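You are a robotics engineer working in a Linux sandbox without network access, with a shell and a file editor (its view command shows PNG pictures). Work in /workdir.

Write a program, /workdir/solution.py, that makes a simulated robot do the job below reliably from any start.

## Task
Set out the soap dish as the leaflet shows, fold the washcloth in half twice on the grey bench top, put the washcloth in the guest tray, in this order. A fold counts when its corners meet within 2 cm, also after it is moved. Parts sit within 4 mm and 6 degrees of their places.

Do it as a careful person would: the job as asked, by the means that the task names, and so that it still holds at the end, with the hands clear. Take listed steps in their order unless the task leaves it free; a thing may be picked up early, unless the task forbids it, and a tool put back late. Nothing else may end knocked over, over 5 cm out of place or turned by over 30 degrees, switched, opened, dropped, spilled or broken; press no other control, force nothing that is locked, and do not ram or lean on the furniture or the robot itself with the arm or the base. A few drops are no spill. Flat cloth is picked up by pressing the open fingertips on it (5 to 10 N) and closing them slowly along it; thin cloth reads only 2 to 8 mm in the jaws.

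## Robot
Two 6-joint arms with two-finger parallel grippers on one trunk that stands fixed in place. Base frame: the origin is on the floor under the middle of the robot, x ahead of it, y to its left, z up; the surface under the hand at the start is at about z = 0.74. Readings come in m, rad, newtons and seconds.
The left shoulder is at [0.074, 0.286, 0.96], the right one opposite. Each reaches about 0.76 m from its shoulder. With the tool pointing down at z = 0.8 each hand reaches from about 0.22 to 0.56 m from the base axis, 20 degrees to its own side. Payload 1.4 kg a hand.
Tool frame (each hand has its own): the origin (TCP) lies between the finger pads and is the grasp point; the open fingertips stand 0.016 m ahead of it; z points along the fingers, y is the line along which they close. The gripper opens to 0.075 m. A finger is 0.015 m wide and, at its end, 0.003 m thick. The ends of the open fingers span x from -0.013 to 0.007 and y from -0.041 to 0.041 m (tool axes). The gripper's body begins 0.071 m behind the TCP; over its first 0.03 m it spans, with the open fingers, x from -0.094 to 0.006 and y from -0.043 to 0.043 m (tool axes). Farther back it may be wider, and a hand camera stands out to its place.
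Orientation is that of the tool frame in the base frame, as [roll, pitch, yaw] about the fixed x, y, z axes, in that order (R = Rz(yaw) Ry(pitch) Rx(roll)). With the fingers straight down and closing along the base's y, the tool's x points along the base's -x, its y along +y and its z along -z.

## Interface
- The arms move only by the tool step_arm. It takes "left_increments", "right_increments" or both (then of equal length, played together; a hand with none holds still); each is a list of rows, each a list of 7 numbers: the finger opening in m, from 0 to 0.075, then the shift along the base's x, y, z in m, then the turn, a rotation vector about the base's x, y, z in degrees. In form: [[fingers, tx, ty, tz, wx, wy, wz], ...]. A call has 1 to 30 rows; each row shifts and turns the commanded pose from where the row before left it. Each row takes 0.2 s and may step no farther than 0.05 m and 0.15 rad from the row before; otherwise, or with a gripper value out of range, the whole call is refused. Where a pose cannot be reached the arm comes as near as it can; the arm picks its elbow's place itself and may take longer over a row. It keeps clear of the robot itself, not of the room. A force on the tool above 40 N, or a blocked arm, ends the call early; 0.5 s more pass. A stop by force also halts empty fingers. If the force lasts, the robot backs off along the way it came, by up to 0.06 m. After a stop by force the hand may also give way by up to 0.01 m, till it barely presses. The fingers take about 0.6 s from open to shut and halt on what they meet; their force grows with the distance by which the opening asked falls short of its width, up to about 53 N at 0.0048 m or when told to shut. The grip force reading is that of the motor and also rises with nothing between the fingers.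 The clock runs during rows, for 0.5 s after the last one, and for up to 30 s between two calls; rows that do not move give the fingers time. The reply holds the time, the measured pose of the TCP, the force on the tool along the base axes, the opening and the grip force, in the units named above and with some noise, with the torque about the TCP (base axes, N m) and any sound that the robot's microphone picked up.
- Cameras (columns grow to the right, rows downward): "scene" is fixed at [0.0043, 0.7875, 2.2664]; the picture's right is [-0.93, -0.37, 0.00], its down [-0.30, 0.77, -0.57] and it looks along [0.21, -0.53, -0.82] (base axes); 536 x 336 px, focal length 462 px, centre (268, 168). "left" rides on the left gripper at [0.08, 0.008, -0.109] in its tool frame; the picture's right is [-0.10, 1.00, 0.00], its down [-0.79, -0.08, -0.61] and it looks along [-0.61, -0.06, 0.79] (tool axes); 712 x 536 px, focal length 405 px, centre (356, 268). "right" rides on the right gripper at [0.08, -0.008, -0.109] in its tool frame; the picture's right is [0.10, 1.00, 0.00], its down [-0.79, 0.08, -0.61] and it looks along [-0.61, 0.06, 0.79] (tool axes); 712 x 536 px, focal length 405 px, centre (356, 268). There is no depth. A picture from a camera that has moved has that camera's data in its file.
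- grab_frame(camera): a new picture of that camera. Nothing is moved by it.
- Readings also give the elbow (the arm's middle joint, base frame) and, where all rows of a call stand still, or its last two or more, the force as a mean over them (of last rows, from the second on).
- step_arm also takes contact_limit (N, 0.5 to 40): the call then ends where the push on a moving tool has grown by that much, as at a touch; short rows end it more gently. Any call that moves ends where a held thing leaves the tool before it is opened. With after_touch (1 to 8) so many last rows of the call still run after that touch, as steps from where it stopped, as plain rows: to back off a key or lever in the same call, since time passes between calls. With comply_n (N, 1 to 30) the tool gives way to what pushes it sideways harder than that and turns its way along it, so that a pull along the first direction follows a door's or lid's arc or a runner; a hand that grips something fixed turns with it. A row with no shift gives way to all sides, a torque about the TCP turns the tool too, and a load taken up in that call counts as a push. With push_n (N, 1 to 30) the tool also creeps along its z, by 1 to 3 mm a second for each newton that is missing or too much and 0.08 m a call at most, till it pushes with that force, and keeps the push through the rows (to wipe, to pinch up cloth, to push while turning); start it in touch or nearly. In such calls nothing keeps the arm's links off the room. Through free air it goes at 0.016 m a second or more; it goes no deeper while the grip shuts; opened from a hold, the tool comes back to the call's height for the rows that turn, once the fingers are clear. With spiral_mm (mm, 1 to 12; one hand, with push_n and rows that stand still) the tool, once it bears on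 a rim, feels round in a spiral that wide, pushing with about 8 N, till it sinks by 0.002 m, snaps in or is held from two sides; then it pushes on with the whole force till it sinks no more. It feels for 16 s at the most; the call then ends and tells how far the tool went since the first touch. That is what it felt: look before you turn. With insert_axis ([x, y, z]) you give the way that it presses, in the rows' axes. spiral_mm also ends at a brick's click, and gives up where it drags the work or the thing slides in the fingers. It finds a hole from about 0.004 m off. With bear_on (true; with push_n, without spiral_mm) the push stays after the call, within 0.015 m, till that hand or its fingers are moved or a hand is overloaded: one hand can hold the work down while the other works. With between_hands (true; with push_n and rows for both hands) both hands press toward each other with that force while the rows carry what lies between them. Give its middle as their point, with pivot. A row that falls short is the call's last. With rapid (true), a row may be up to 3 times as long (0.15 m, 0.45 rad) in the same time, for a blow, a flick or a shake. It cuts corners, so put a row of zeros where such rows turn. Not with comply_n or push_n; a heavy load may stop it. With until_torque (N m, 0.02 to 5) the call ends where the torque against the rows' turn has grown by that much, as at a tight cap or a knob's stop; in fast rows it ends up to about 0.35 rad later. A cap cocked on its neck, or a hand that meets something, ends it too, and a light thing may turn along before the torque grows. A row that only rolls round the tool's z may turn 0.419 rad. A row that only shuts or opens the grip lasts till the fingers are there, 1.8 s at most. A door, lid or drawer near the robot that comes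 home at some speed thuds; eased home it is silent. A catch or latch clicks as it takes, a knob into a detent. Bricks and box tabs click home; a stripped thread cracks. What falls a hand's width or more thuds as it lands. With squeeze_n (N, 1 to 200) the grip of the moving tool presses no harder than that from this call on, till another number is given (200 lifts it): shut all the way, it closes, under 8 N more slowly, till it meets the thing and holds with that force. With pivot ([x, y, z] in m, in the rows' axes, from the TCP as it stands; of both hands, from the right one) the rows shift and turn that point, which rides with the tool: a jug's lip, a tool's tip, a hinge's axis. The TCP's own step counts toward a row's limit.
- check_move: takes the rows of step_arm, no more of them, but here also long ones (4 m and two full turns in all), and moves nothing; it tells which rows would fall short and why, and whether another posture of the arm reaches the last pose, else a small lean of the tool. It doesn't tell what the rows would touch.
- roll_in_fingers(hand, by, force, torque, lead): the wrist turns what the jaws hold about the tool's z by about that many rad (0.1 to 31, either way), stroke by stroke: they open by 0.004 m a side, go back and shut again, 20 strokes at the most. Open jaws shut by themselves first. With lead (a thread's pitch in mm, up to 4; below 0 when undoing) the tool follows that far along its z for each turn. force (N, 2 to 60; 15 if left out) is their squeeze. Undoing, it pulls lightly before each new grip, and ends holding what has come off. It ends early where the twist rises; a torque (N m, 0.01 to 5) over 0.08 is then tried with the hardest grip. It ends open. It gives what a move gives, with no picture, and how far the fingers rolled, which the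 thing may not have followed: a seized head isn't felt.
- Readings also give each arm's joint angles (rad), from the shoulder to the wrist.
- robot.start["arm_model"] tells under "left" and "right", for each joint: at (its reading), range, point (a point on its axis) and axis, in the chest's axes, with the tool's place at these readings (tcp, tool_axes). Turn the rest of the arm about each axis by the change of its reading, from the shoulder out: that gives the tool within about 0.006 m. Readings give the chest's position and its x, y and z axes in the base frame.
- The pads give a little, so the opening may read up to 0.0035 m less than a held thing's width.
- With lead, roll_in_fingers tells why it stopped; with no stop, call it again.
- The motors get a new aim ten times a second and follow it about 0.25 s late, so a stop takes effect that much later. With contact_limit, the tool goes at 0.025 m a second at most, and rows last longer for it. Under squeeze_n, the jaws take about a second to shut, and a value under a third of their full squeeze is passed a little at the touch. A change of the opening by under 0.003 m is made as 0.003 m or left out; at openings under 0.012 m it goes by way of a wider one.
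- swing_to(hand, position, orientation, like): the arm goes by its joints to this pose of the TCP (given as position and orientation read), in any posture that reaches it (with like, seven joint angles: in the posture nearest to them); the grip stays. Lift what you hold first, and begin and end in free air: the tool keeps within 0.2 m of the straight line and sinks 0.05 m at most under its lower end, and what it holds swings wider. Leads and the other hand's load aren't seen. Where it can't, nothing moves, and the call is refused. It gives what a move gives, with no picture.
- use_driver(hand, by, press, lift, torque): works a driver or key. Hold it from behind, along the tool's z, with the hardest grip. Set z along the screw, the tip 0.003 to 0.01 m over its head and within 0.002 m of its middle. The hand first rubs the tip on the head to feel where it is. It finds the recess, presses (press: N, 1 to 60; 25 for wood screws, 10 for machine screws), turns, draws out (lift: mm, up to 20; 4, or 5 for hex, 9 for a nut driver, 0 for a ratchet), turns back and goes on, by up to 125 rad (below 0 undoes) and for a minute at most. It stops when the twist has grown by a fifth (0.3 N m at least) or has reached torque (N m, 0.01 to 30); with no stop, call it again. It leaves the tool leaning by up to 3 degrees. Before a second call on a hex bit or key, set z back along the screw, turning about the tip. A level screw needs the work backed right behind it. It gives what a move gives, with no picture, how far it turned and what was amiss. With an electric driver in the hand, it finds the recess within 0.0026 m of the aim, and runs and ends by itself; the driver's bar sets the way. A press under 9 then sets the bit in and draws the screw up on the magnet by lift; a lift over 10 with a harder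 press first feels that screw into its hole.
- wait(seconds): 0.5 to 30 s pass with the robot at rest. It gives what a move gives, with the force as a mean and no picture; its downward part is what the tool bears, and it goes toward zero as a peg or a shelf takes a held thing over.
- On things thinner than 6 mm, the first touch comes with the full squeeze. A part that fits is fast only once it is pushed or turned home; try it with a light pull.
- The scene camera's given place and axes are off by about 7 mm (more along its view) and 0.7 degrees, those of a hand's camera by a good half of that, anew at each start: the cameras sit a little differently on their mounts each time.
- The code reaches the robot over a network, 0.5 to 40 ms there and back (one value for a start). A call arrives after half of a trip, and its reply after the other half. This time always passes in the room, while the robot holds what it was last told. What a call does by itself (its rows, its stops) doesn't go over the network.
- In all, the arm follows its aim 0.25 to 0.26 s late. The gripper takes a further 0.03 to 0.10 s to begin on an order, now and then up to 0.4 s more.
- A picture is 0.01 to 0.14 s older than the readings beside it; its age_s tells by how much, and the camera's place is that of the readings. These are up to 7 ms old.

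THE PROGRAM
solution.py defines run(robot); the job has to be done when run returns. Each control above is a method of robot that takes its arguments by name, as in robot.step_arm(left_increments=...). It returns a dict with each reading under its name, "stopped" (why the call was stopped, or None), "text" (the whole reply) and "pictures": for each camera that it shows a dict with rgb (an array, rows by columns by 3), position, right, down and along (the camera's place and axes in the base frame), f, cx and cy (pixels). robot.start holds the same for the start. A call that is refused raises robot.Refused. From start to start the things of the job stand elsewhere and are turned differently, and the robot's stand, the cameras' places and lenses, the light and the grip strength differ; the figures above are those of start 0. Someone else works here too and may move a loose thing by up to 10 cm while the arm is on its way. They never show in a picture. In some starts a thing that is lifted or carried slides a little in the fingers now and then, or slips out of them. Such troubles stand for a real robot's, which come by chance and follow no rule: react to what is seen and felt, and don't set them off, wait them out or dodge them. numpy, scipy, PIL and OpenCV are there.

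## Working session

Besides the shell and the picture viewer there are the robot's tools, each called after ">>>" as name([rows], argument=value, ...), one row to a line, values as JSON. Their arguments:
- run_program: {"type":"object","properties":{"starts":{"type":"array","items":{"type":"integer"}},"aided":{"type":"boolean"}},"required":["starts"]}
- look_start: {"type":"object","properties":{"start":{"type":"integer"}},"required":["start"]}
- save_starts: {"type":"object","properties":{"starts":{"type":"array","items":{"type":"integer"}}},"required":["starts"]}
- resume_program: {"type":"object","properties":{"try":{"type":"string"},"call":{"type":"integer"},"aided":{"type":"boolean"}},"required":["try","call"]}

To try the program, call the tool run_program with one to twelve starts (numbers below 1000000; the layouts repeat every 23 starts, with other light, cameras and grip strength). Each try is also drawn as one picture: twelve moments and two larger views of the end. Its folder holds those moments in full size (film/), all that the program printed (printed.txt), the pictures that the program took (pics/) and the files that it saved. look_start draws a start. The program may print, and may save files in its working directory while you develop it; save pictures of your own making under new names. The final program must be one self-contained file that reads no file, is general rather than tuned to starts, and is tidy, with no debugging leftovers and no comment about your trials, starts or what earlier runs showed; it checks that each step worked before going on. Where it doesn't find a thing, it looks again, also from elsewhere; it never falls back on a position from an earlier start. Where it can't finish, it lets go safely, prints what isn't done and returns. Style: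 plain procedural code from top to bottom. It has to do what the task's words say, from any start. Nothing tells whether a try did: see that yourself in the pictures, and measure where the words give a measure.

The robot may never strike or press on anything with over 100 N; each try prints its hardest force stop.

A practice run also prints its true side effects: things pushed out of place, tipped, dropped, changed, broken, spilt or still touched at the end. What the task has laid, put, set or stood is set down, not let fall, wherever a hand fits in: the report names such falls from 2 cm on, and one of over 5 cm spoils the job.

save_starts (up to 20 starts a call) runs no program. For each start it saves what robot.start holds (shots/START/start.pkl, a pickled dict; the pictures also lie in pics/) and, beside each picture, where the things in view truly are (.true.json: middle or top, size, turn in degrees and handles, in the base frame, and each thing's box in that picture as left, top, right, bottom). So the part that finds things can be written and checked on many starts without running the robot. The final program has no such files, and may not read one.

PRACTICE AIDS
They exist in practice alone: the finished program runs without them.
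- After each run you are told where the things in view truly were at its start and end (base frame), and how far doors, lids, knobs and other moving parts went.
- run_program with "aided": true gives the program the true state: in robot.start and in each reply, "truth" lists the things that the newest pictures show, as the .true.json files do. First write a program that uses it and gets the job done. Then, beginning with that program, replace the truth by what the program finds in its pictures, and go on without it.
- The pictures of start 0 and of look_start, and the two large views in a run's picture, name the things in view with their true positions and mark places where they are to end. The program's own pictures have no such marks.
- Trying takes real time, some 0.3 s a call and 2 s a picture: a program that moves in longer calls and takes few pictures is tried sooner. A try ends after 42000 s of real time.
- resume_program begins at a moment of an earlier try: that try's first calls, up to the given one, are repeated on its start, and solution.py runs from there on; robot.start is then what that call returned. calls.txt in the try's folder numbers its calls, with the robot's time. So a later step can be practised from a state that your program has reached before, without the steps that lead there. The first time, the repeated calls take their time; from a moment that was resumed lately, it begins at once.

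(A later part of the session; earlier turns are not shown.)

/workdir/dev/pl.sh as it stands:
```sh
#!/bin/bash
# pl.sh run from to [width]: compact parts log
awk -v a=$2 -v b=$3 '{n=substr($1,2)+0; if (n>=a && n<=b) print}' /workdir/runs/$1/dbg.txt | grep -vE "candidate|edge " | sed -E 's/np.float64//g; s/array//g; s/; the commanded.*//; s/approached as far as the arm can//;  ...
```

```bash
cd /workdir; sed -n 108,469p src/20_see.py
```

```text
# Weights of log red, green and blue that are high on a material.
WOODY, BRIGHT, WHITE = (1, 0, -1), (1 / 3, 1 / 3, 1 / 3), (0, 0.3, 0.7)
BROWN, PINK, GREEN = (1, -0.7, -0.45), (1, -2, 1), (-1, 1.5, -0.5)
TRAY_FLOOR, DECK, POCKET_Y, WELL_Y, WELL = 0.005, 0.013, 0.100, -0.039, 0.194
X, Y, Z = np.eye(3)


def edge_points(a, b, faces, weights, radius=0.0, crease=False):
    """Points along an edge between two faces. A crease shows from every side, others only as an outline."""
    a, b = np.array(a, float), np.array(b, float)
    count = max(2, round(np.linalg.norm(b - a) / 0.004))
    return [(a + (b - a) * (i + 0.5) / count - radius * (faces[0] + faces[1]), unit(b - a), *faces,
             weights, radius, crease) for i in range(count)]


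def ring_points(half, y, z, level, facing, weights, radius=0.0, trim=0.0, crease=False):
    """The four edges of a level rectangle; facing is 1 for a block and -1 for a hole."""
    points = []
    for s in (-1, 1):
        points += edge_points((s * half[0], y - half[1] + trim, z), (s * half[0], y + half[1] - trim, z),
                              (level, facing * s * X), weights, radius, crease)
        points += edge_points((trim - half[0], y + s * half[1], z), (half[0] - trim, y + s * half[1], z),
                              (level, facing * s * Y), weights, radius, crease)
    return points


def block_points(size, weights, radius, corner):
    half = np.array(size[:2]) / 2
    points = ring_points(half, 0, size[2], Z, 1, weights, radius, corner)
    points += ring_points(half, 0, 0, -Z, 1, weights, radius, corner)
    for sx, sy in ((1, 1), (1, -1), (-1, 1), (-1, -1)):
        x, y = sx * half[0], sy * half[1]
        points += edge_points((x, y, radius), (x, y, size[2] - radius), (sx * X, sy * Y), weights, corner)
    return points


def shape(size, boxes, points, tone, period):
    names = ("point", "along", "face", "other face", "weights", "radius", "crease")
    return {"size": np.array(size), "boxes": np.array(boxes, float), "tone": tone, "period": period,
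            **{name: np.array(values) for name, values in zip(names, zip(*points))}}


def tray_shape(w=0.103, n=0.142, h=0.026, wall=0.006, pocket=(0.0485, 0.030)):
    front = WELL_Y + WELL / 2
    boxes = [[(-w, -n, 0), (wall - w, n, h)], [(w - wall, -n, 0), (w, n, h)], [(-w, -n, 0), (w, wall - n, h)],
             [(-w, -n, 0), (w, n, TRAY_FLOOR)], [(-w, front, 0), (w, POCKET_Y - pocket[1], DECK)],
             [(-w, POCKET_Y + pocket[1], 0), (w, n, DECK)], [(-w, front, 0), (-pocket[0], n, DECK)],
             [(pocket[0], front, 0), (w, n, DECK)]]
    points = ring_points((w, n), 0, 0, -Z, 1, WOODY) + ring_points(pocket, POCKET_Y, DECK, Z, -1, BRIGHT, crease=True)
    for s in (-1, 1):
        points += edge_points((s * w, -n, h), (s * w, n, h), (Z, s * X), WOODY)
        points += edge_points((s * (w - wall), wall - n, h), (s * (w - wall), n, h), (Z, -s * X), BRIGHT, crease=True)
    points += edge_points((-w, -n, h), (w, -n, h), (Z, -Y), WOODY)
    points += edge_points((wall - w, n, DECK), (w - wall, n, DECK), (Z, Y), WOODY)
    points += edge_points((wall - w, wall - n, h), (w - wall, wall - n, h), (Z, Y), BRIGHT, crease=True)
    points += edge_points((wall - w, front, DECK), (w - wall, front, DECK), (Z, -Y), BRIGHT, crease=True)
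    return shape((2 * w, 2 * n, h), boxes, points, (WOODY, 0.35), 2 * np.pi)


def dish_shape(n=0.0475, w=0.029, h=0.0185, wall=0.0028, radius=0.001, corner=0.004):
    boxes = [[(-n, -w, 0), (n, w, 0.004)], [(-n, -w, 0), (wall - n, w, h)], [(n - wall, -w, 0), (n, w, h)],
             [(-n, -w, 0), (n, wall - w, h)], [(-n, w - wall, 0), (n, w, h)]]
    points = block_points((2 * n, 2 * w, h), WHITE, radius, corner)
    points += ring_points((n - wall, w - wall), 0, h, Z, -1, WHITE, radius, wall)
    return shape((2 * n, 2 * w, h), boxes, points, None, np.pi)


def rest_shape(n=0.042, w=0.0235, h=0.022, runner=0.0078, step=0.014, slat=0.0092, pitch=0.01875, radius=0.0008):
    boxes, points = [], []
    for s in (-1, 1):
        y = s * (w - runner / 2)
        boxes.append([(-n, y - runner / 2, 0), (n, y + runner / 2, step)])
        points += [(p[0] + y * Y, *p[1:]) for p in block_points((2 * n, runner, step), BROWN, radius, radius)]
    for x in pitch * np.arange(-2, 3):
        boxes.append([(x - slat / 2, -w, step), (x + slat / 2, w, h)])
        points += [(p[0] + (x, 0, step), *p[1:]) for p in block_points((slat, 2 * w, h - step), BROWN, radius, radius)]
    return shape((2 * n, 2 * w, h), boxes, points, ((1, -0.7, -0.3), 0.2), np.pi)


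def soap_shape(n=0.0372, w=0.0218, h=0.026, radius=0.0065):
    return shape((2 * n, 2 * w, h), [[(-n, -w, 0), (n, w, h)]], block_points((2 * n, 2 * w, h), PINK, radius, radius),
                 (PINK, 0.2), np.pi)


SHAPES = {"tray": tray_shape(), "dish": dish_shape(), "rest": rest_shape(), "soap": soap_shape()}
PARTS = ("dish", "rest", "soap")


# ------------------------------------------------------------------ measuring a thing by its edges

BLOOM = 0.4   # pixels by which blur moves an edge to its dark side, for each unit of its steepness


def rays_hit(boxes, eye, points, near, far):
    """Whether the lines of sight through the points meet a box between two multiples of their length."""
    rays = points - eye + 1e-9
    a, b = (boxes[:, None, 0] - eye) / rays, (boxes[:, None, 1] - eye) / rays
    enter, leave = np.minimum(a, b).max(2), np.maximum(a, b).min(2)
    return ((enter < leave) & (leave > near) & (enter < far)).any(0)


def visible_edges(view, name, pose, others):
    """The points of a thing's edges that this view shows, with their outward normals and colour weights."""
    form = SHAPES[name]
    eye = pose[1].T @ (view["pose"][0] - pose[0])
    sight = unit(form["point"] - eye)
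    normal = unit(np.cross(form["along"], sight))
    outline = (sight * form["face"]).sum(1) * (sight * form["other face"]).sum(1) < 0
    outwards = np.where(form["crease"][:, None], form["other face"], form["face"] + form["other face"])
    normal *= np.sign((normal * outwards).sum(1))[:, None]
    points = form["point"] + normal * form["radius"][:, None]
    beside = points + normal * (0.0004 + 0.45 * form["radius"][:, None])
    if name == "dish":
        hidden = rays_hit(form["boxes"], eye, beside, 0, 1.02)
    else:
        hidden = rays_hit(form["boxes"], eye, beside + normal * 0.001, 0, 9) | rays_hit(form["boxes"], eye, beside, 0, 9)
    covered = rays_hit(form["boxes"], eye, points + 0.0004 * Z, 0, 0.995)
    shown = np.where(form["crease"], ~covered, outline & ~hidden)
    points, normal = pose[0] + points[shown] @ pose[1].T, normal[shown] @ pose[1].T
    pixels = project(view, points)
    height, width = view["blind"].shape
    free = (pixels > 4).all(1) & (pixels < [width - 5, height - 5]).all(1)
    free &= (points - view["pose"][0]) @ view["pose"][1][:, 2] > 0.03
    free[free] &= ~view["blind"][pixels[free, 1].astype(int), pixels[free, 0].astype(int)]
    for other, (position, axes) in others.items():
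        boxes = SHAPES[other]["boxes"] + np.array([[-1, -1, 0], [1, 1, 1]]) * (0.0 if other == "tray" else 0.0012)
        free &= ~rays_hit(boxes, axes.T @ (view["pose"][0] - position), (points - position) @ axes, 0, 1)
    return points[free], normal[free], form["weights"][shown][free]


def edge_profiles(view, name, pose, others, reach):
    """For each visible edge point: how sharply the thing's colour ends along its normal, in steps of half
    a pixel, how many pixels the point moves that way when the thing shifts or turns, and how far the
    brighter side seems to spill over the edge."""
    points, normals, weights = visible_edges(view, name, pose, others)
    if len(points) < 15:
        return None
    pixels = project(view, points)
    across = (project(view, points + 1e-4 * normals) - pixels) / 1e-4
    levers, directions = (points - pose[0]) @ pose[1], normals @ pose[1]
    slopes = np.c_[directions, np.cross(levers, directions)] * np.linalg.norm(across, axis=1)[:, None]
    steps = np.arange(-reach - 1.5, reach + 1.6, 0.5)
    line = pixels[:, None] + unit(across)[:, None] * steps[:, None]
    along = unit(across)[:, None, ::-1] * [1, -1]
    colours = np.mean([sample(view["log"], line + along * shift) for shift in (-2.4, -1.2, 0, 1.2, 2.4)], axis=0)
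    falls = np.pad(colours[:, :-4] - colours[:, 4:], ((0, 0), (2, 2), (0, 0)))
    fall = (falls * weights[:, None]).sum(2)
    fall[sample(view["blind"].astype(np.float32), line) > 0] = 0
    return steps, fall, slopes, BLOOM * (falls * abs(weights[:, None])).sum(2) / abs(weights).sum(1)[:, None]


def edge_offsets(steps, fall, bloom, reach):
    """How far from each point the picture's edge lies, in pixels; NaN where none shows."""
    best = np.clip((fall * np.exp(-0.5 * (steps / reach) ** 2)).argmax(1), 3, len(steps) - 4)
    before, peak, after = (fall[np.arange(len(best)), best + i] for i in (-1, 0, 1))
    offsets = steps[best] + 0.25 * np.clip((before - after) / np.minimum(before - 2 * peak + after, -1e-6), -1, 1)
    offsets -= bloom[np.arange(len(best)), best]
    return np.where((peak > 0.06) & (before > 0) & (after > 0) & (peak >= np.maximum(before, after)), offsets, np.nan)


def best_shift(view, name, pose, spread, search, others):
    """Tries all small shifts and level turns of a thing, and gives the pose at which most edges meet."""
    sight = (pose[0] - view["pose"][0]) @ pose[1]
    edges = edge_profiles(view, name, pose, others, 1.5 * search * view["f"] / np.linalg.norm(sight) + 8)
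    if not edges:
        return pose
    steps, fall, slopes, _ = edges
    shifts = np.linspace(-search, search, 17)
    x, y, depth, yaw = (a.ravel() for a in np.meshgrid(shifts, shifts, np.linspace(-2, 2, 5) * spread[2],
                                                       np.linspace(-5, 5, 9) * DEG))
    moves = np.c_[np.c_[x, y, 0 * x] + np.outer(depth, sight / max(abs(sight[2]), 0.6 * np.linalg.norm(sight))),
                  np.outer(yaw, Z)]
    index = np.clip(np.round((moves @ slopes.T - steps[0]) * 2).astype(int), 0, len(steps) - 1)
    best = moves[np.tanh(fall / 0.2)[np.arange(len(fall)), index].sum(1).argmax()]
    return compose(pose, (best[:3], turn(best[3:])))


def fit(view, name, pose, spread, search=0.006, others=None):
    """Lays a thing's edges on those of the picture, starting from a pose that is known to about spread
    (shift and turn in its own axes). Gives the pose, the share of edge points that fit and their normal
    equations, or None if too little of it shows."""
    prior, others, reach = pose, others or {}, 3.5
    if name == "tray":
        reach = max(reach, search * view["f"] / np.linalg.norm(pose[0] - view["pose"][0]))
    else:
        pose = best_shift(view, name, pose, spread, search, others)
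    for reach in [max(2.5, reach * 0.7 ** i) for i in range(3 + int(np.log(reach / 2.5) / 0.357))]:
        edges = edge_profiles(view, name, pose, others, reach)
        if not edges:
            return None
        offsets = edge_offsets(*edges[:2], edges[3], reach)
        found = ~np.isnan(offsets)
        offsets, slopes = offsets[found], edges[2][found]
        away = np.r_[pose[1].T @ (pose[0] - prior[0]), turn_of(prior[1].T @ pose[1])]
        step = np.zeros(6)
        for width in np.array([1.0, 0.5, 0.3, 0.25, 0.25]) * reach:
            weight = 1 / (1 + ((offsets - slopes @ step) / width) ** 2) ** 2 / max(1.0, reach / 4) ** 2
            normal = slopes.T @ (slopes * weight[:, None])
            step = np.linalg.solve(normal + np.diag(spread ** -2.0), slopes.T @ (weight * offsets) - away / spread ** 2)
        pose = compose(pose, (step[:3], turn(step[3:])))
    rest = offsets - slopes @ step
    near = abs(rest) < np.maximum(1.0, 0.0005 * np.linalg.norm(slopes[:, :3], axis=1))
    return {"pose": pose, "share": near.sum() / len(found), "count": len(found),
            "normal": normal, "pull": slopes.T @ (weight * rest)}


def best_fit(view, name, starts, spread, search, others, share, count):
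    """The best of the fits from these starts, if it has at least this share of at least so many points."""
    fits = [fit(view, name, start, spread, search, others) for start in starts]
    dbg("fits", name, view["camera"], [f and (round(float(f["share"]), 2), f["count"]) for f in fits])
    return max((f for f in fits if f and f["share"] > share and f["count"] > count),
               key=lambda f: f["share"], default=None)


# ------------------------------------------------------------------ searching the bench

CELL = 0.002


def grid_over(low, high, cell=CELL):
    return np.stack(np.meshgrid(*(np.arange(a, b, cell) for a, b in zip(low, high)), indexing="ij"), -1)


GRID = grid_over((0.12, -0.70), (0.86, 0.56))


def bench_margin(points):
    """How far these points lie inside the bench top's front and left edges."""
    return np.minimum(points[..., 0] - BENCH.get("front", 0.0), BENCH.get("left", 1.0) - points[..., 1])


def from_above(view, image, z, grid=GRID):
    """An image redrawn on a grid at the level z, and how well the view shows each cell."""
    points = np.dstack([grid, np.full(grid.shape[:2], z)])
    pixels = project(view, points)
    clear = np.pad(~view["blind"][2:-2, 2:-2], 2).astype(np.float32)
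    rays = points - view["pose"][0]
    steep = -rays[..., 2] / np.linalg.norm(rays, axis=2)
    shown = (sample(clear, pixels) > 0.99) & (rays @ view["pose"][1][:, 2] > 0.03) & (steep > 0.3)
    return sample(image, pixels), (shown * steep ** 2).astype(np.float32)


def colourful(view):
    """How far each pixel's colour is from the bench top's grey."""
    tint = cv2.blur(view["log"] - view["log"].mean(2, keepdims=True), (3, 3))
    some = tint[::4, ::4][~view["blind"][::4, ::4]]
    return np.linalg.norm(tint - np.median(some[np.linalg.norm(some, axis=1) <= np.percentile(np.linalg.norm(some, axis=1), 40)], axis=0), axis=2)


def evidence(views, name, level, grid):
    """For each cell, between -1 and 1: whether it looks like this thing, standing at that level."""
    form, total, weight = SHAPES[name], 0.0, 0.15
    for view in views:
        if form["tone"]:
            weights, threshold = form["tone"]
            tone, shown = from_above(view, shade(view, weights), level + form["size"][2] * 0.6, grid)
            vote = np.clip((tone - threshold) / (0.4 * threshold), -1, 1)
            if name == "rest":
                light, _ = from_above(view, shade(view, BRIGHT), level + form["size"][2] * 0.6, grid)
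                usual = np.percentile(light[shown > 0], 70) if shown.any() else 0.0
                vote = np.minimum(vote, np.clip((usual - 0.35 - light) / 0.15, -1, 1))
        else:
            light, shown = from_above(view, shade(view, WHITE), level + form["size"][2], grid)
            ridge = cv2.morphologyEx(light, cv2.MORPH_TOPHAT, np.ones((6, 6), np.uint8))
            vote = cv2.dilate(np.clip(ridge / 0.07 - 1, -1, 1), np.ones((3, 3), np.uint8))
            vote[from_above(view, colourful(view), level + form["size"][2], grid)[0] > 0.15] = -1
        total, weight = total + vote * shown, weight + shown
    return (total / weight).astype(np.float32)


def template(name, yaw):
    size = SHAPES[name]["size"]
    half = int((np.hypot(size[0], size[1]) / 2 + 0.03) / CELL)
    cells = np.stack(np.meshgrid(*[np.arange(-half, half + 1) * CELL] * 2, indexing="ij"), -1)
    outside = (abs(cells @ yaw_matrix(yaw)[:2, :2]) - size[:2] / 2).max(2)
    if name == "dish":
        on, off = abs(outside + 0.0015) < 0.002, (abs(outside + 0.0015) > 0.009) & (outside < 0.018)
    else:
        on, off = outside < 0, (outside > 0.006) & (outside < 0.022)
    return (on / on.sum() - off / off.sum()).astype(np.float32) / 2


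def candidates(views, name, count, middle=(0.47, -0.05), radius=0.5, level=BENCH_Z):
    """The likeliest poses of a thing within radius of middle, best first."""
    span = radius + SHAPES[name]["size"][:2].max()
    grid = grid_over(np.maximum(np.array(middle[:2]) - span, GRID[0, 0]),
                     np.minimum(np.array(middle[:2]) + span, GRID[-1, -1]))
    votes = evidence(views, name, level, grid)
    yaws = np.arange(0, np.pi, 6 * DEG)
    scores = np.array([cv2.filter2D(votes, -1, template(name, yaw), borderType=cv2.BORDER_CONSTANT) for yaw in yaws])
    allowed = (np.linalg.norm(grid - middle[:2], axis=2) < radius) & (bench_margin(grid) > 0)
    best, poses = np.where(allowed, scores.max(0), -1), []
    while len(poses) < count and best.max() > 0.12:
        i, j = np.unravel_index(best.argmax(), best.shape)
        poses.append(flat_pose(*grid[i, j], level, yaws[scores[:, i, j].argmax()]))
        dbg("candidate", name, best[i, j], ps(poses[-1])) if radius > 0.2 else 0
        best[np.linalg.norm(grid - grid[i, j], axis=2) < 0.04] = -1
    return poses


# ------------------------------------------------------------------ calibration

def is_calibrated(hand):
    return sum(sight["hand"] == hand for sight in SIGHTS) >= 4


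def note_sight(view, name, found):
    """Keeps a measurement of a thing that lies on the bench; it is one landmark until it is moved."""
    fresh = {"place": np.r_[found["pose"][0][:2], yaw_of(found["pose"][1])]}
    sight = {"hand": view["camera"], "q": view["q"], "mark": MARKS.setdefault(name, fresh),
             "normal": found["normal"], "pull": found["pull"], "seen": compose(inverse(view["pose"]), found["pose"]),
             "depth": 0.002 if name == "tray" else 0.008}
    SIGHTS.append(sight)
    calibrate()
    if sight["misfit"] > 40:
        dbg("new mark", name, sight["misfit"], fresh["place"], MARKS[name]["place"])
        sight["mark"] = MARKS[name] = fresh
        calibrate()


def levelled(pose, z):
    return flat_pose(pose[0][0], pose[0][1], z, yaw_of(pose[1]))


def calibrate():
    """Fits the errors of both arms, and the places of the landmarks, to all sights."""
    marks = list({id(sight["mark"]): sight["mark"] for sight in SIGHTS}.values())
    column = {id(mark): 2 * len(ERROR_SPREAD) + 3 * i for i, mark in enumerate(marks)}
    play = np.array([0.1, 0.1, 0.1, 0.25, 0.25, 0.25]) * DEG
    for lenience in (100.0, 10.0, 3.0, 1.0, 1.0):
        stiffness = np.r_[np.tile(ERROR_SPREAD ** -2.0, 2), np.ones(3 * len(marks))]
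        normal = np.diag(stiffness)
        pull = -stiffness * np.r_[ARM["left"]["error"], ARM["right"]["error"], np.zeros(3 * len(marks))]
        for sight in SIGHTS:
            hand, place = sight["hand"], sight["mark"]["place"]
            tips, twists = tip_pose(hand, sight["q"], True)
            position, axes = compose(compose(tips, ARM[hand]["camera"]), sight["seen"])
            gap = np.r_[axes.T @ (np.r_[place[:2], BENCH_Z] - position), turn_of(axes.T @ yaw_matrix(place[2]))]
            carried = np.r_[axes.T @ (twists[:3] + np.cross(twists[3:].T, position - tips[0]).T), axes.T @ twists[3:]]
            slopes = np.zeros((6, len(pull)))
            first = HANDS.index(hand) * len(ERROR_SPREAD)
            slopes[:, first:first + len(ERROR_SPREAD)] = -carried
            first = column[id(sight["mark"])]
            slopes[:3, first:first + 2], slopes[3:, first + 2] = axes.T[:, :2], axes[2]
            depth = np.r_[sight["seen"][0] @ sight["seen"][1], 0, 0, 0] * sight["depth"]
            noise = ((carried[:, :6] * play ** 2) @ carried[:, :6].T + np.outer(depth, depth)
                     + np.diag([0.0007 ** 2] * 3 + [(0.2 * DEG) ** 2] * 3))
            soften = np.linalg.inv(np.eye(6) + sight["normal"] @ noise)
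            weight = soften @ sight["normal"]
            force = soften @ sight["pull"] - weight @ gap
            sight["misfit"] = force @ np.linalg.solve(weight + np.eye(6), force)
            trust = 1 / (1 + sight["misfit"] / (12 * lenience))
            normal += trust * slopes.T @ weight @ slopes
            pull += trust * slopes.T @ force
        step = np.linalg.solve(normal, pull)
        for hand, change in zip(HANDS, step[:2 * len(ERROR_SPREAD)].reshape(2, -1)):
            ARM[hand]["error"] = ARM[hand]["error"] + change
        for mark in marks:
            mark["place"] = mark["place"] + step[column[id(mark)]:][:3]
    for name, mark in MARKS.items():
        THINGS[name] = flat_pose(*mark["place"][:2], BENCH_Z, mark["place"][2])
```

```bash
cd /workdir; dev/pl.sh 031_start40 480 492 170 | grep -v STOP | head; grep -h "tray in view" runs/0{18,31}_start*/dbg.txt | python3 -c "
import sys,re
for l in sys.stdin:
    m=re.findall(r'-?\d+\.\d*',l)
    if len(m)>=6:
        v=list(map(float,m[-6:]))
        if max(abs(v[0]),abs(v[1]))>12 or abs(v[5])>4: print(l[:6],[round(x) for x in v])
"; grep -l "new mark tray" runs/0{11,18,31}_start*/dbg.txt; dev/pl.sh 031_start24 183 192 170 | head -20
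```

```text
[480] fits soap right [(0.59, 29), (0.41, 27), (0.21, 34), (0.27, 26), (0.32, 31)]
[480] held soap [0.1 0.7 1.7] [0.0 1.0 -0.3]
[484] fits soap right [(0.44, 32), (0.14, 28), (0.31, 32), (0.47, 30), (0.44, 32)]
[484] held soap [4.2 -2.8 1.7] [0.4 -6.6 0.2]
[484] fits tray right [(0.84, 135), (0.85, 88), (0.55, 152), (0.53, 131), (0.83, 134), (0.35, 113)]
[484] tray in view (([36.3226, -34.8157, -3.7]), ([0.7402, -0.8658, -90.0]))
[484] fits dish right [None]
[484] dish in view None
[484] lies soap [132.9 135.6 43.9] [-2.4 -6.6 -89.7] TRUE [-6.7 -2.1 29. ] yaw 1.0 tilt 5
[484]  [36, -35, -4, 1, -1, -90]
[587]  [-26, -34, -4, 0, -1, -90]
[186] fits rest right [(0.35, 55), (0.36, 53), (0.22, 49), (0.18, 49), (0.27, 73)]
[186] fits tray right [(0.93, 136), (0.93, 135), (0.51, 172), (0.5, 157), (0.88, 133), (0.9, 135)]
[186] tray in view (([-2.4116, 0.1744, 0.2]), ([-0.0996, 0.3907, -0.1]))
[186] fits dish right [(0.59, 56)]
[186] dish in view (([-0.1247, -0.0559, 0.7]), ([0.0207, 0.1716, 0.1]))
[186] lies rest [-3.0 -1.6 47.0] [-0.6 0.9 -0.0] TRUE [-2. 0. 34.] yaw 1.0 tilt 5
[190] fits rest right [(0.38, 55)]
[190] fits rest right [(0.38, 55), (0.37, 54), (0.24, 50), (0.33, 49), (0.21, 84)]
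[190] fits dish right [(0.71, 31)]
[190] dish in view (([-0.0562, -0.1241, 0.0]), ([-0.0091, 0.0173, -0.0]))
[190] lies rest [-0.1 -1.1 29.7] [-0.2 0.0 -0.1] TRUE [-5. 0. 17.] yaw 1.0 tilt 4
```

```bash
cd /workdir; ls; wc -l src/*.py; cat dev/build.py; cat dev/e12.py; cat dev/hooks.py
```

```text
__pycache__
dev
pics
runs
shots
solution.py
src
src_before_031
start0
view
   416 src/10_arm.py
   469 src/20_see.py
   181 src/30_survey.py
   491 src/40_parts.py
   644 src/50_cloth.py
    52 src/60_job.py
  2253 total
import sys,glob,re
# usage: build.py            -> final solution.py ;  build.py hook.py -> dev solution.py
src=''.join(open(f).read() for f in sorted(glob.glob('/workdir/src/*.py')))
if len(sys.argv)>1:
    src+='\n\n'+open('/workdir/dev/hooks.py').read()+''.join('\n'+open(f).read() for f in sys.argv[1:] if f!='-')
else:
    src=''.join(l for l in src.splitlines(True) if not re.match(r'\s*(dbg|checkpoint)\(',l))
compile(src,'solution.py','exec')
open('/workdir/solution.py','w').write(src)
import random
_WALL = time.time(); CAP = 120 * 60
class TimeUp(Exception): pass
_getattr = Proxy.__getattr__
def _capped(s, name):
    if time.time() - _WALL > CAP: raise TimeUp()
    return _getattr(s, name)
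Proxy.__getattr__ = _capped
CYCLE = [0]; LINE = []
_checkpoint = checkpoint
def checkpoint(name):
    _checkpoint(f'{name}{CYCLE[0] or ""}'); dbg('WALL', round((time.time() - _WALL) / 60), 'sim', ROBOT['reply']['time_s'])
    c = true_cloth()
    if c is None: return
    d = lambda i, j: np.linalg.norm((c[i] - c[j])[:2]) * 1000
    if name == 'flat': LINE.append(f"F{min(d(i, i - 1) for i in range(4)):.0f}")
    if name == 'half': LINE.append(f"H{min(max(d(0, 3), d(1, 2)), max(d(0, 1), d(2, 3))):.0f}")
    if name in ('quarter', 'stowed'): LINE.append(f"{name[0].upper()}{max(d(i, j) for i in range(4) for j in range(i)):.0f}")
_spread = spread
def spread(*a): LINE.append('s'); return _spread(*a)
def parts_report():
    t = true_pose('tray'); out = ''
    for n in PARTS:
        p = ROBOT['link'].truth.get(_NAMES[n])
        if p and t:
            o = compose(inverse(seat_of(n, t)), true_pose(n)); out += f"{n[0]}{(o[0]*1000).round().astype(int).tolist()}{round(wrap(yaw_of(o[1]), np.pi) / DEG)}/{p['tilt']} ".replace(', ', ',')
    return out
def variant(start, cycle):
    r = random.Random(start * 10 + cycle); k = STARTS.index(start) + cycle
    tow = start % 23 in (0, 1, 2, 3, 6, 7, 8, 14, 15, 16, 17, 19, 20) and k % 2
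    return dict(opening1=r.choice((0.045, 0.06)), tilt=(55, 70, 70)[k % 3], over=r.choice((0.003, 0.008)), slack=1.25, tow=0.07,
                take=r.choice(((45, 0.016, 0.06), (45, 0.023, 0.075), (60, 0.023, 0.075))), fly=0 if tow else r.choice((30, 60)), end=r.choice((20, 40)))
STARTS = [23, 24, 25, 27, 29, 30, 31, 34, 35, 38, 40, 45]
def cycles():
    while True:
        TRY.update(variant(start_number(), CYCLE[0])); dbg('VARIANT', TRY); LINE.append('|')
        box = fold_twice()
        if not box: return LINE.append('gave up')
        outline = put_in_tray(box); checkpoint('stowed')
        LINE.append(str(outline and (round(overhang(outline) * 1000), bool(lies_folded(box_of(outline), 2, 1.3)))))
        CYCLE[0] += 1
        if time.time() - _WALL > CAP - 15 * 60: return
        if outline: shake_out(outline)
def run(robot):
    set_up(Proxy(robot))
    try:
        assert survey()
        checkpoint('survey')
        for name in PARTS:
            try: LINE.append(f'{name} {set_out(name)} {ROBOT["link"].n}')
            except TimeUp: raise
            except Exception:
                dbg(traceback.format_exc()); LINE.append(name + ' EXC')
                for h in HANDS: let_go(h)
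            checkpoint(name)
        LINE.append(parts_report()); checkpoint('parts')
        cycles(); clear_hands()
    except TimeUp: LINE.append('time up')
    except Exception: dbg(traceback.format_exc()); LINE.append('EXC')
    dbg('SUMMARY', *LINE); print(*LINE)
# ---------------- dev hooks (never in the final file)
import pickle, os, time, json, traceback
np.set_printoptions(precision=4, suppress=True, linewidth=220)
_LOG = open('dbg.txt', 'w')
_FLOG = open('force.txt', 'w')
_T0 = time.process_time()
def dbg(*a):
    n = ROBOT['link'].n if ROBOT else 0
    print(f'[{n}]', *[(f'{x:.4f}' if isinstance(x, (float, np.floating)) else x) for x in a], file=_LOG, flush=True)
def ps(p): return f'({p[0][0]:.4f} {p[0][1]:.4f} {p[0][2]:.4f} | {yaw_of(p[1])/DEG:.1f})'
class Proxy:
    def __init__(s, robot, n=0):
        s.r = robot; s.start = robot.start; s.Refused = robot.Refused; s.n = n; s.truth = {}; s.note(robot.start)
    def note(s, r):
        for t in r.get('truth') or []:
            s.truth[t['name'] + ('' if 'centre' in t else ' top')] = t
    def __getattr__(s, name):
        f = getattr(s.r, name)
        def g(**k):
            r = f(**k); s.n += 1; s.note(r)
            if name != 'grab_frame' and 'left_contact_force' in r:
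                print(s.n, round(r['time_s'], 1), *[(h[0], np.round(r[h + '_contact_force']).tolist(), np.round(np.array(r[h + '_joint angles'])[JOINTS], 2).tolist(), r[h + '_grip_width']) for h in HANDS if h + '_increments' in k], file=_FLOG, flush=True)
            if r.get('stopped') or 'out of reach' in r.get('text', ''):
                dbg('STOP', r.get('stopped'), [l[:300] for l in r['text'].split('\n') if not l.startswith(('left_', 'right_', 'chest', 'time_s', 'stopped'))])
            for line in r.get('text', '').split('\n'):
                if 'heard' in line.lower() or 'sound' in line.lower() or 'thud' in line.lower(): dbg('SOUND', line[:200])
            return r
        return g
_NAMES = {'tray': 'guest tray', 'dish': 'soap dish', 'rest': 'slatted soap rest', 'soap': 'soap bar'}
def true_pose(n):
    t = ROBOT['link'].truth.get(_NAMES[n])
    return t and flat_pose(*t['centre'][:2], t['foot_top_z'][0], t['yaw'] * DEG)
def true_lie(n):
    p, t = true_pose(n), true_pose('tray')
    if not p or not t: return ''
    tr = ROBOT['link'].truth[_NAMES[n]]; o = compose(inverse(seat_of(n, t)), p)
    return f"TRUE {(o[0] * 1000).round(1)} yaw {wrap(yaw_of(o[1]), np.pi) / DEG:.1f} tilt {tr['tilt']}"
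def true_cloth():
    t = ROBOT['link'].truth.get('washcloth')
    return t and np.array(t['own_corners'])
_VIEWS = []
_look = look
def look(camera):
    v = _look(camera); L = ROBOT['link']
    _VIEWS.append({'n': L.n, 'camera': camera, 'q': v.get('q'), 'width': v.get('width'), 'f': v['f'], 'centre': v['centre'], 'pose': v['pose'],
                   'truth': dict(L.truth), 'error': {h: ARM[h]['error'] for h in HANDS}, 'mount': {h: ARM[h]['camera'] for h in HANDS},
                   'qs': {h: ARM[h]['q'] for h in HANDS}, 'widths': {h: ARM[h]['width'] for h in HANDS},
                   'things': dict(THINGS), 'bench': dict(BENCH)})
    v['n'] = L.n
    pickle.dump((ARM, _VIEWS), open('views.pkl', 'wb'))
    return v
def checkpoint(name):
    L = ROBOT['link']
    set_grip('left', ARM['left']['grip'], 1)
    pickle.dump((ARM, THINGS, MARKS, SIGHTS, BENCH, L.n, L.truth), open(f'state_{name}.pkl', 'wb'))
    dbg('CHECKPOINT', name, 'call', L.n, 'cpu', time.process_time() - _T0)
def restore(robot, path):
    a, t, m, s, b, n, truth = pickle.load(open(path, 'rb'))
    ARM.update(a); THINGS.update(t); MARKS.update(m); SIGHTS.extend(s); BENCH.update(b)
    ROBOT['link'] = Proxy(robot, n); ROBOT['link'].truth = truth | ROBOT['link'].truth
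    for h in HANDS: ARM[h]['range'][2, 0] = 0.55; ARM[h].setdefault('bias', np.zeros(6))
    take_reading(robot.start)
def resume_state(robot, pattern):
    import glob
    best = None
    for path in glob.glob('/workdir/runs/' + pattern):
        a = pickle.load(open(path, 'rb'))[0]; ARM.update(a)
        d = sum(np.linalg.norm(chain(h, a[h]['q'])[0][0] - np.array(robot.start[h + '_position'])) for h in HANDS)
        if best is None or d < best[0]: best = d, path
    restore(robot, best[1]); dbg('restored', best)
    return int(best[1].split('_start')[1].split('/')[0])
def start_number(): return int(os.getcwd().split('_start')[-1])
def cloth_log(tag, cam='scene'):
    t = ROBOT['link'].truth.get('washcloth')
    if not t: return ''
    look(cam); t = ROBOT['link'].truth.get('washcloth')
    c = np.array(t['own_corners']); c[:, 2] -= BENCH_Z
    d = lambda i, j: int(round(np.linalg.norm(c[i] - c[j]) * 1000))
    dbg('CLOTH', tag, (c * 1000).round().astype(int).tolist(), 'd03', d(0, 3), 'd12', d(1, 2), 'd01', d(0, 1), 'd23', d(2, 3), 'd02', d(0, 2), 'd13', d(1, 3), 'open', t['lies_open'], 'top', round(t['top_z'] - BENCH_Z, 3),
        'w', [ARM[h]['width'] for h in HANDS], 't', ROBOT['reply']['time_s'])
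    return ''
def pinch_log(poses):
    out = ''
    for h, p in poses.items():
        n = hand_pose(h); d = n[0] - p[0]; close = unit(p[1][:, 1] * [1, 1, 0])
        out += f"{h[0]}: along {d @ close * 1000:.1f} across {d @ np.cross(close, UP) * 1000:.1f} z {d[2] * 1000:.1f} tilt {(np.arcsin(n[1][2, 1]) - np.arcsin(p[1][2, 1])) / DEG:.2f} yaw {turn_of(n[1] @ p[1].T)[2] / DEG:.1f} w {ARM[h]['width'] * 1000:.1f} | "
    return out
def bx(b): return b and f"{ps(b['pose'])} size {(b['size']*1000).round()} stray {b['stray']*1000:.0f} gaps {(b['gaps']*1000).round()} corners {(b['corners'][:, :2]*1000).round().astype(int).tolist()}"
_run = globals().get('run')
def run(robot):
    _run(Proxy(robot))
```

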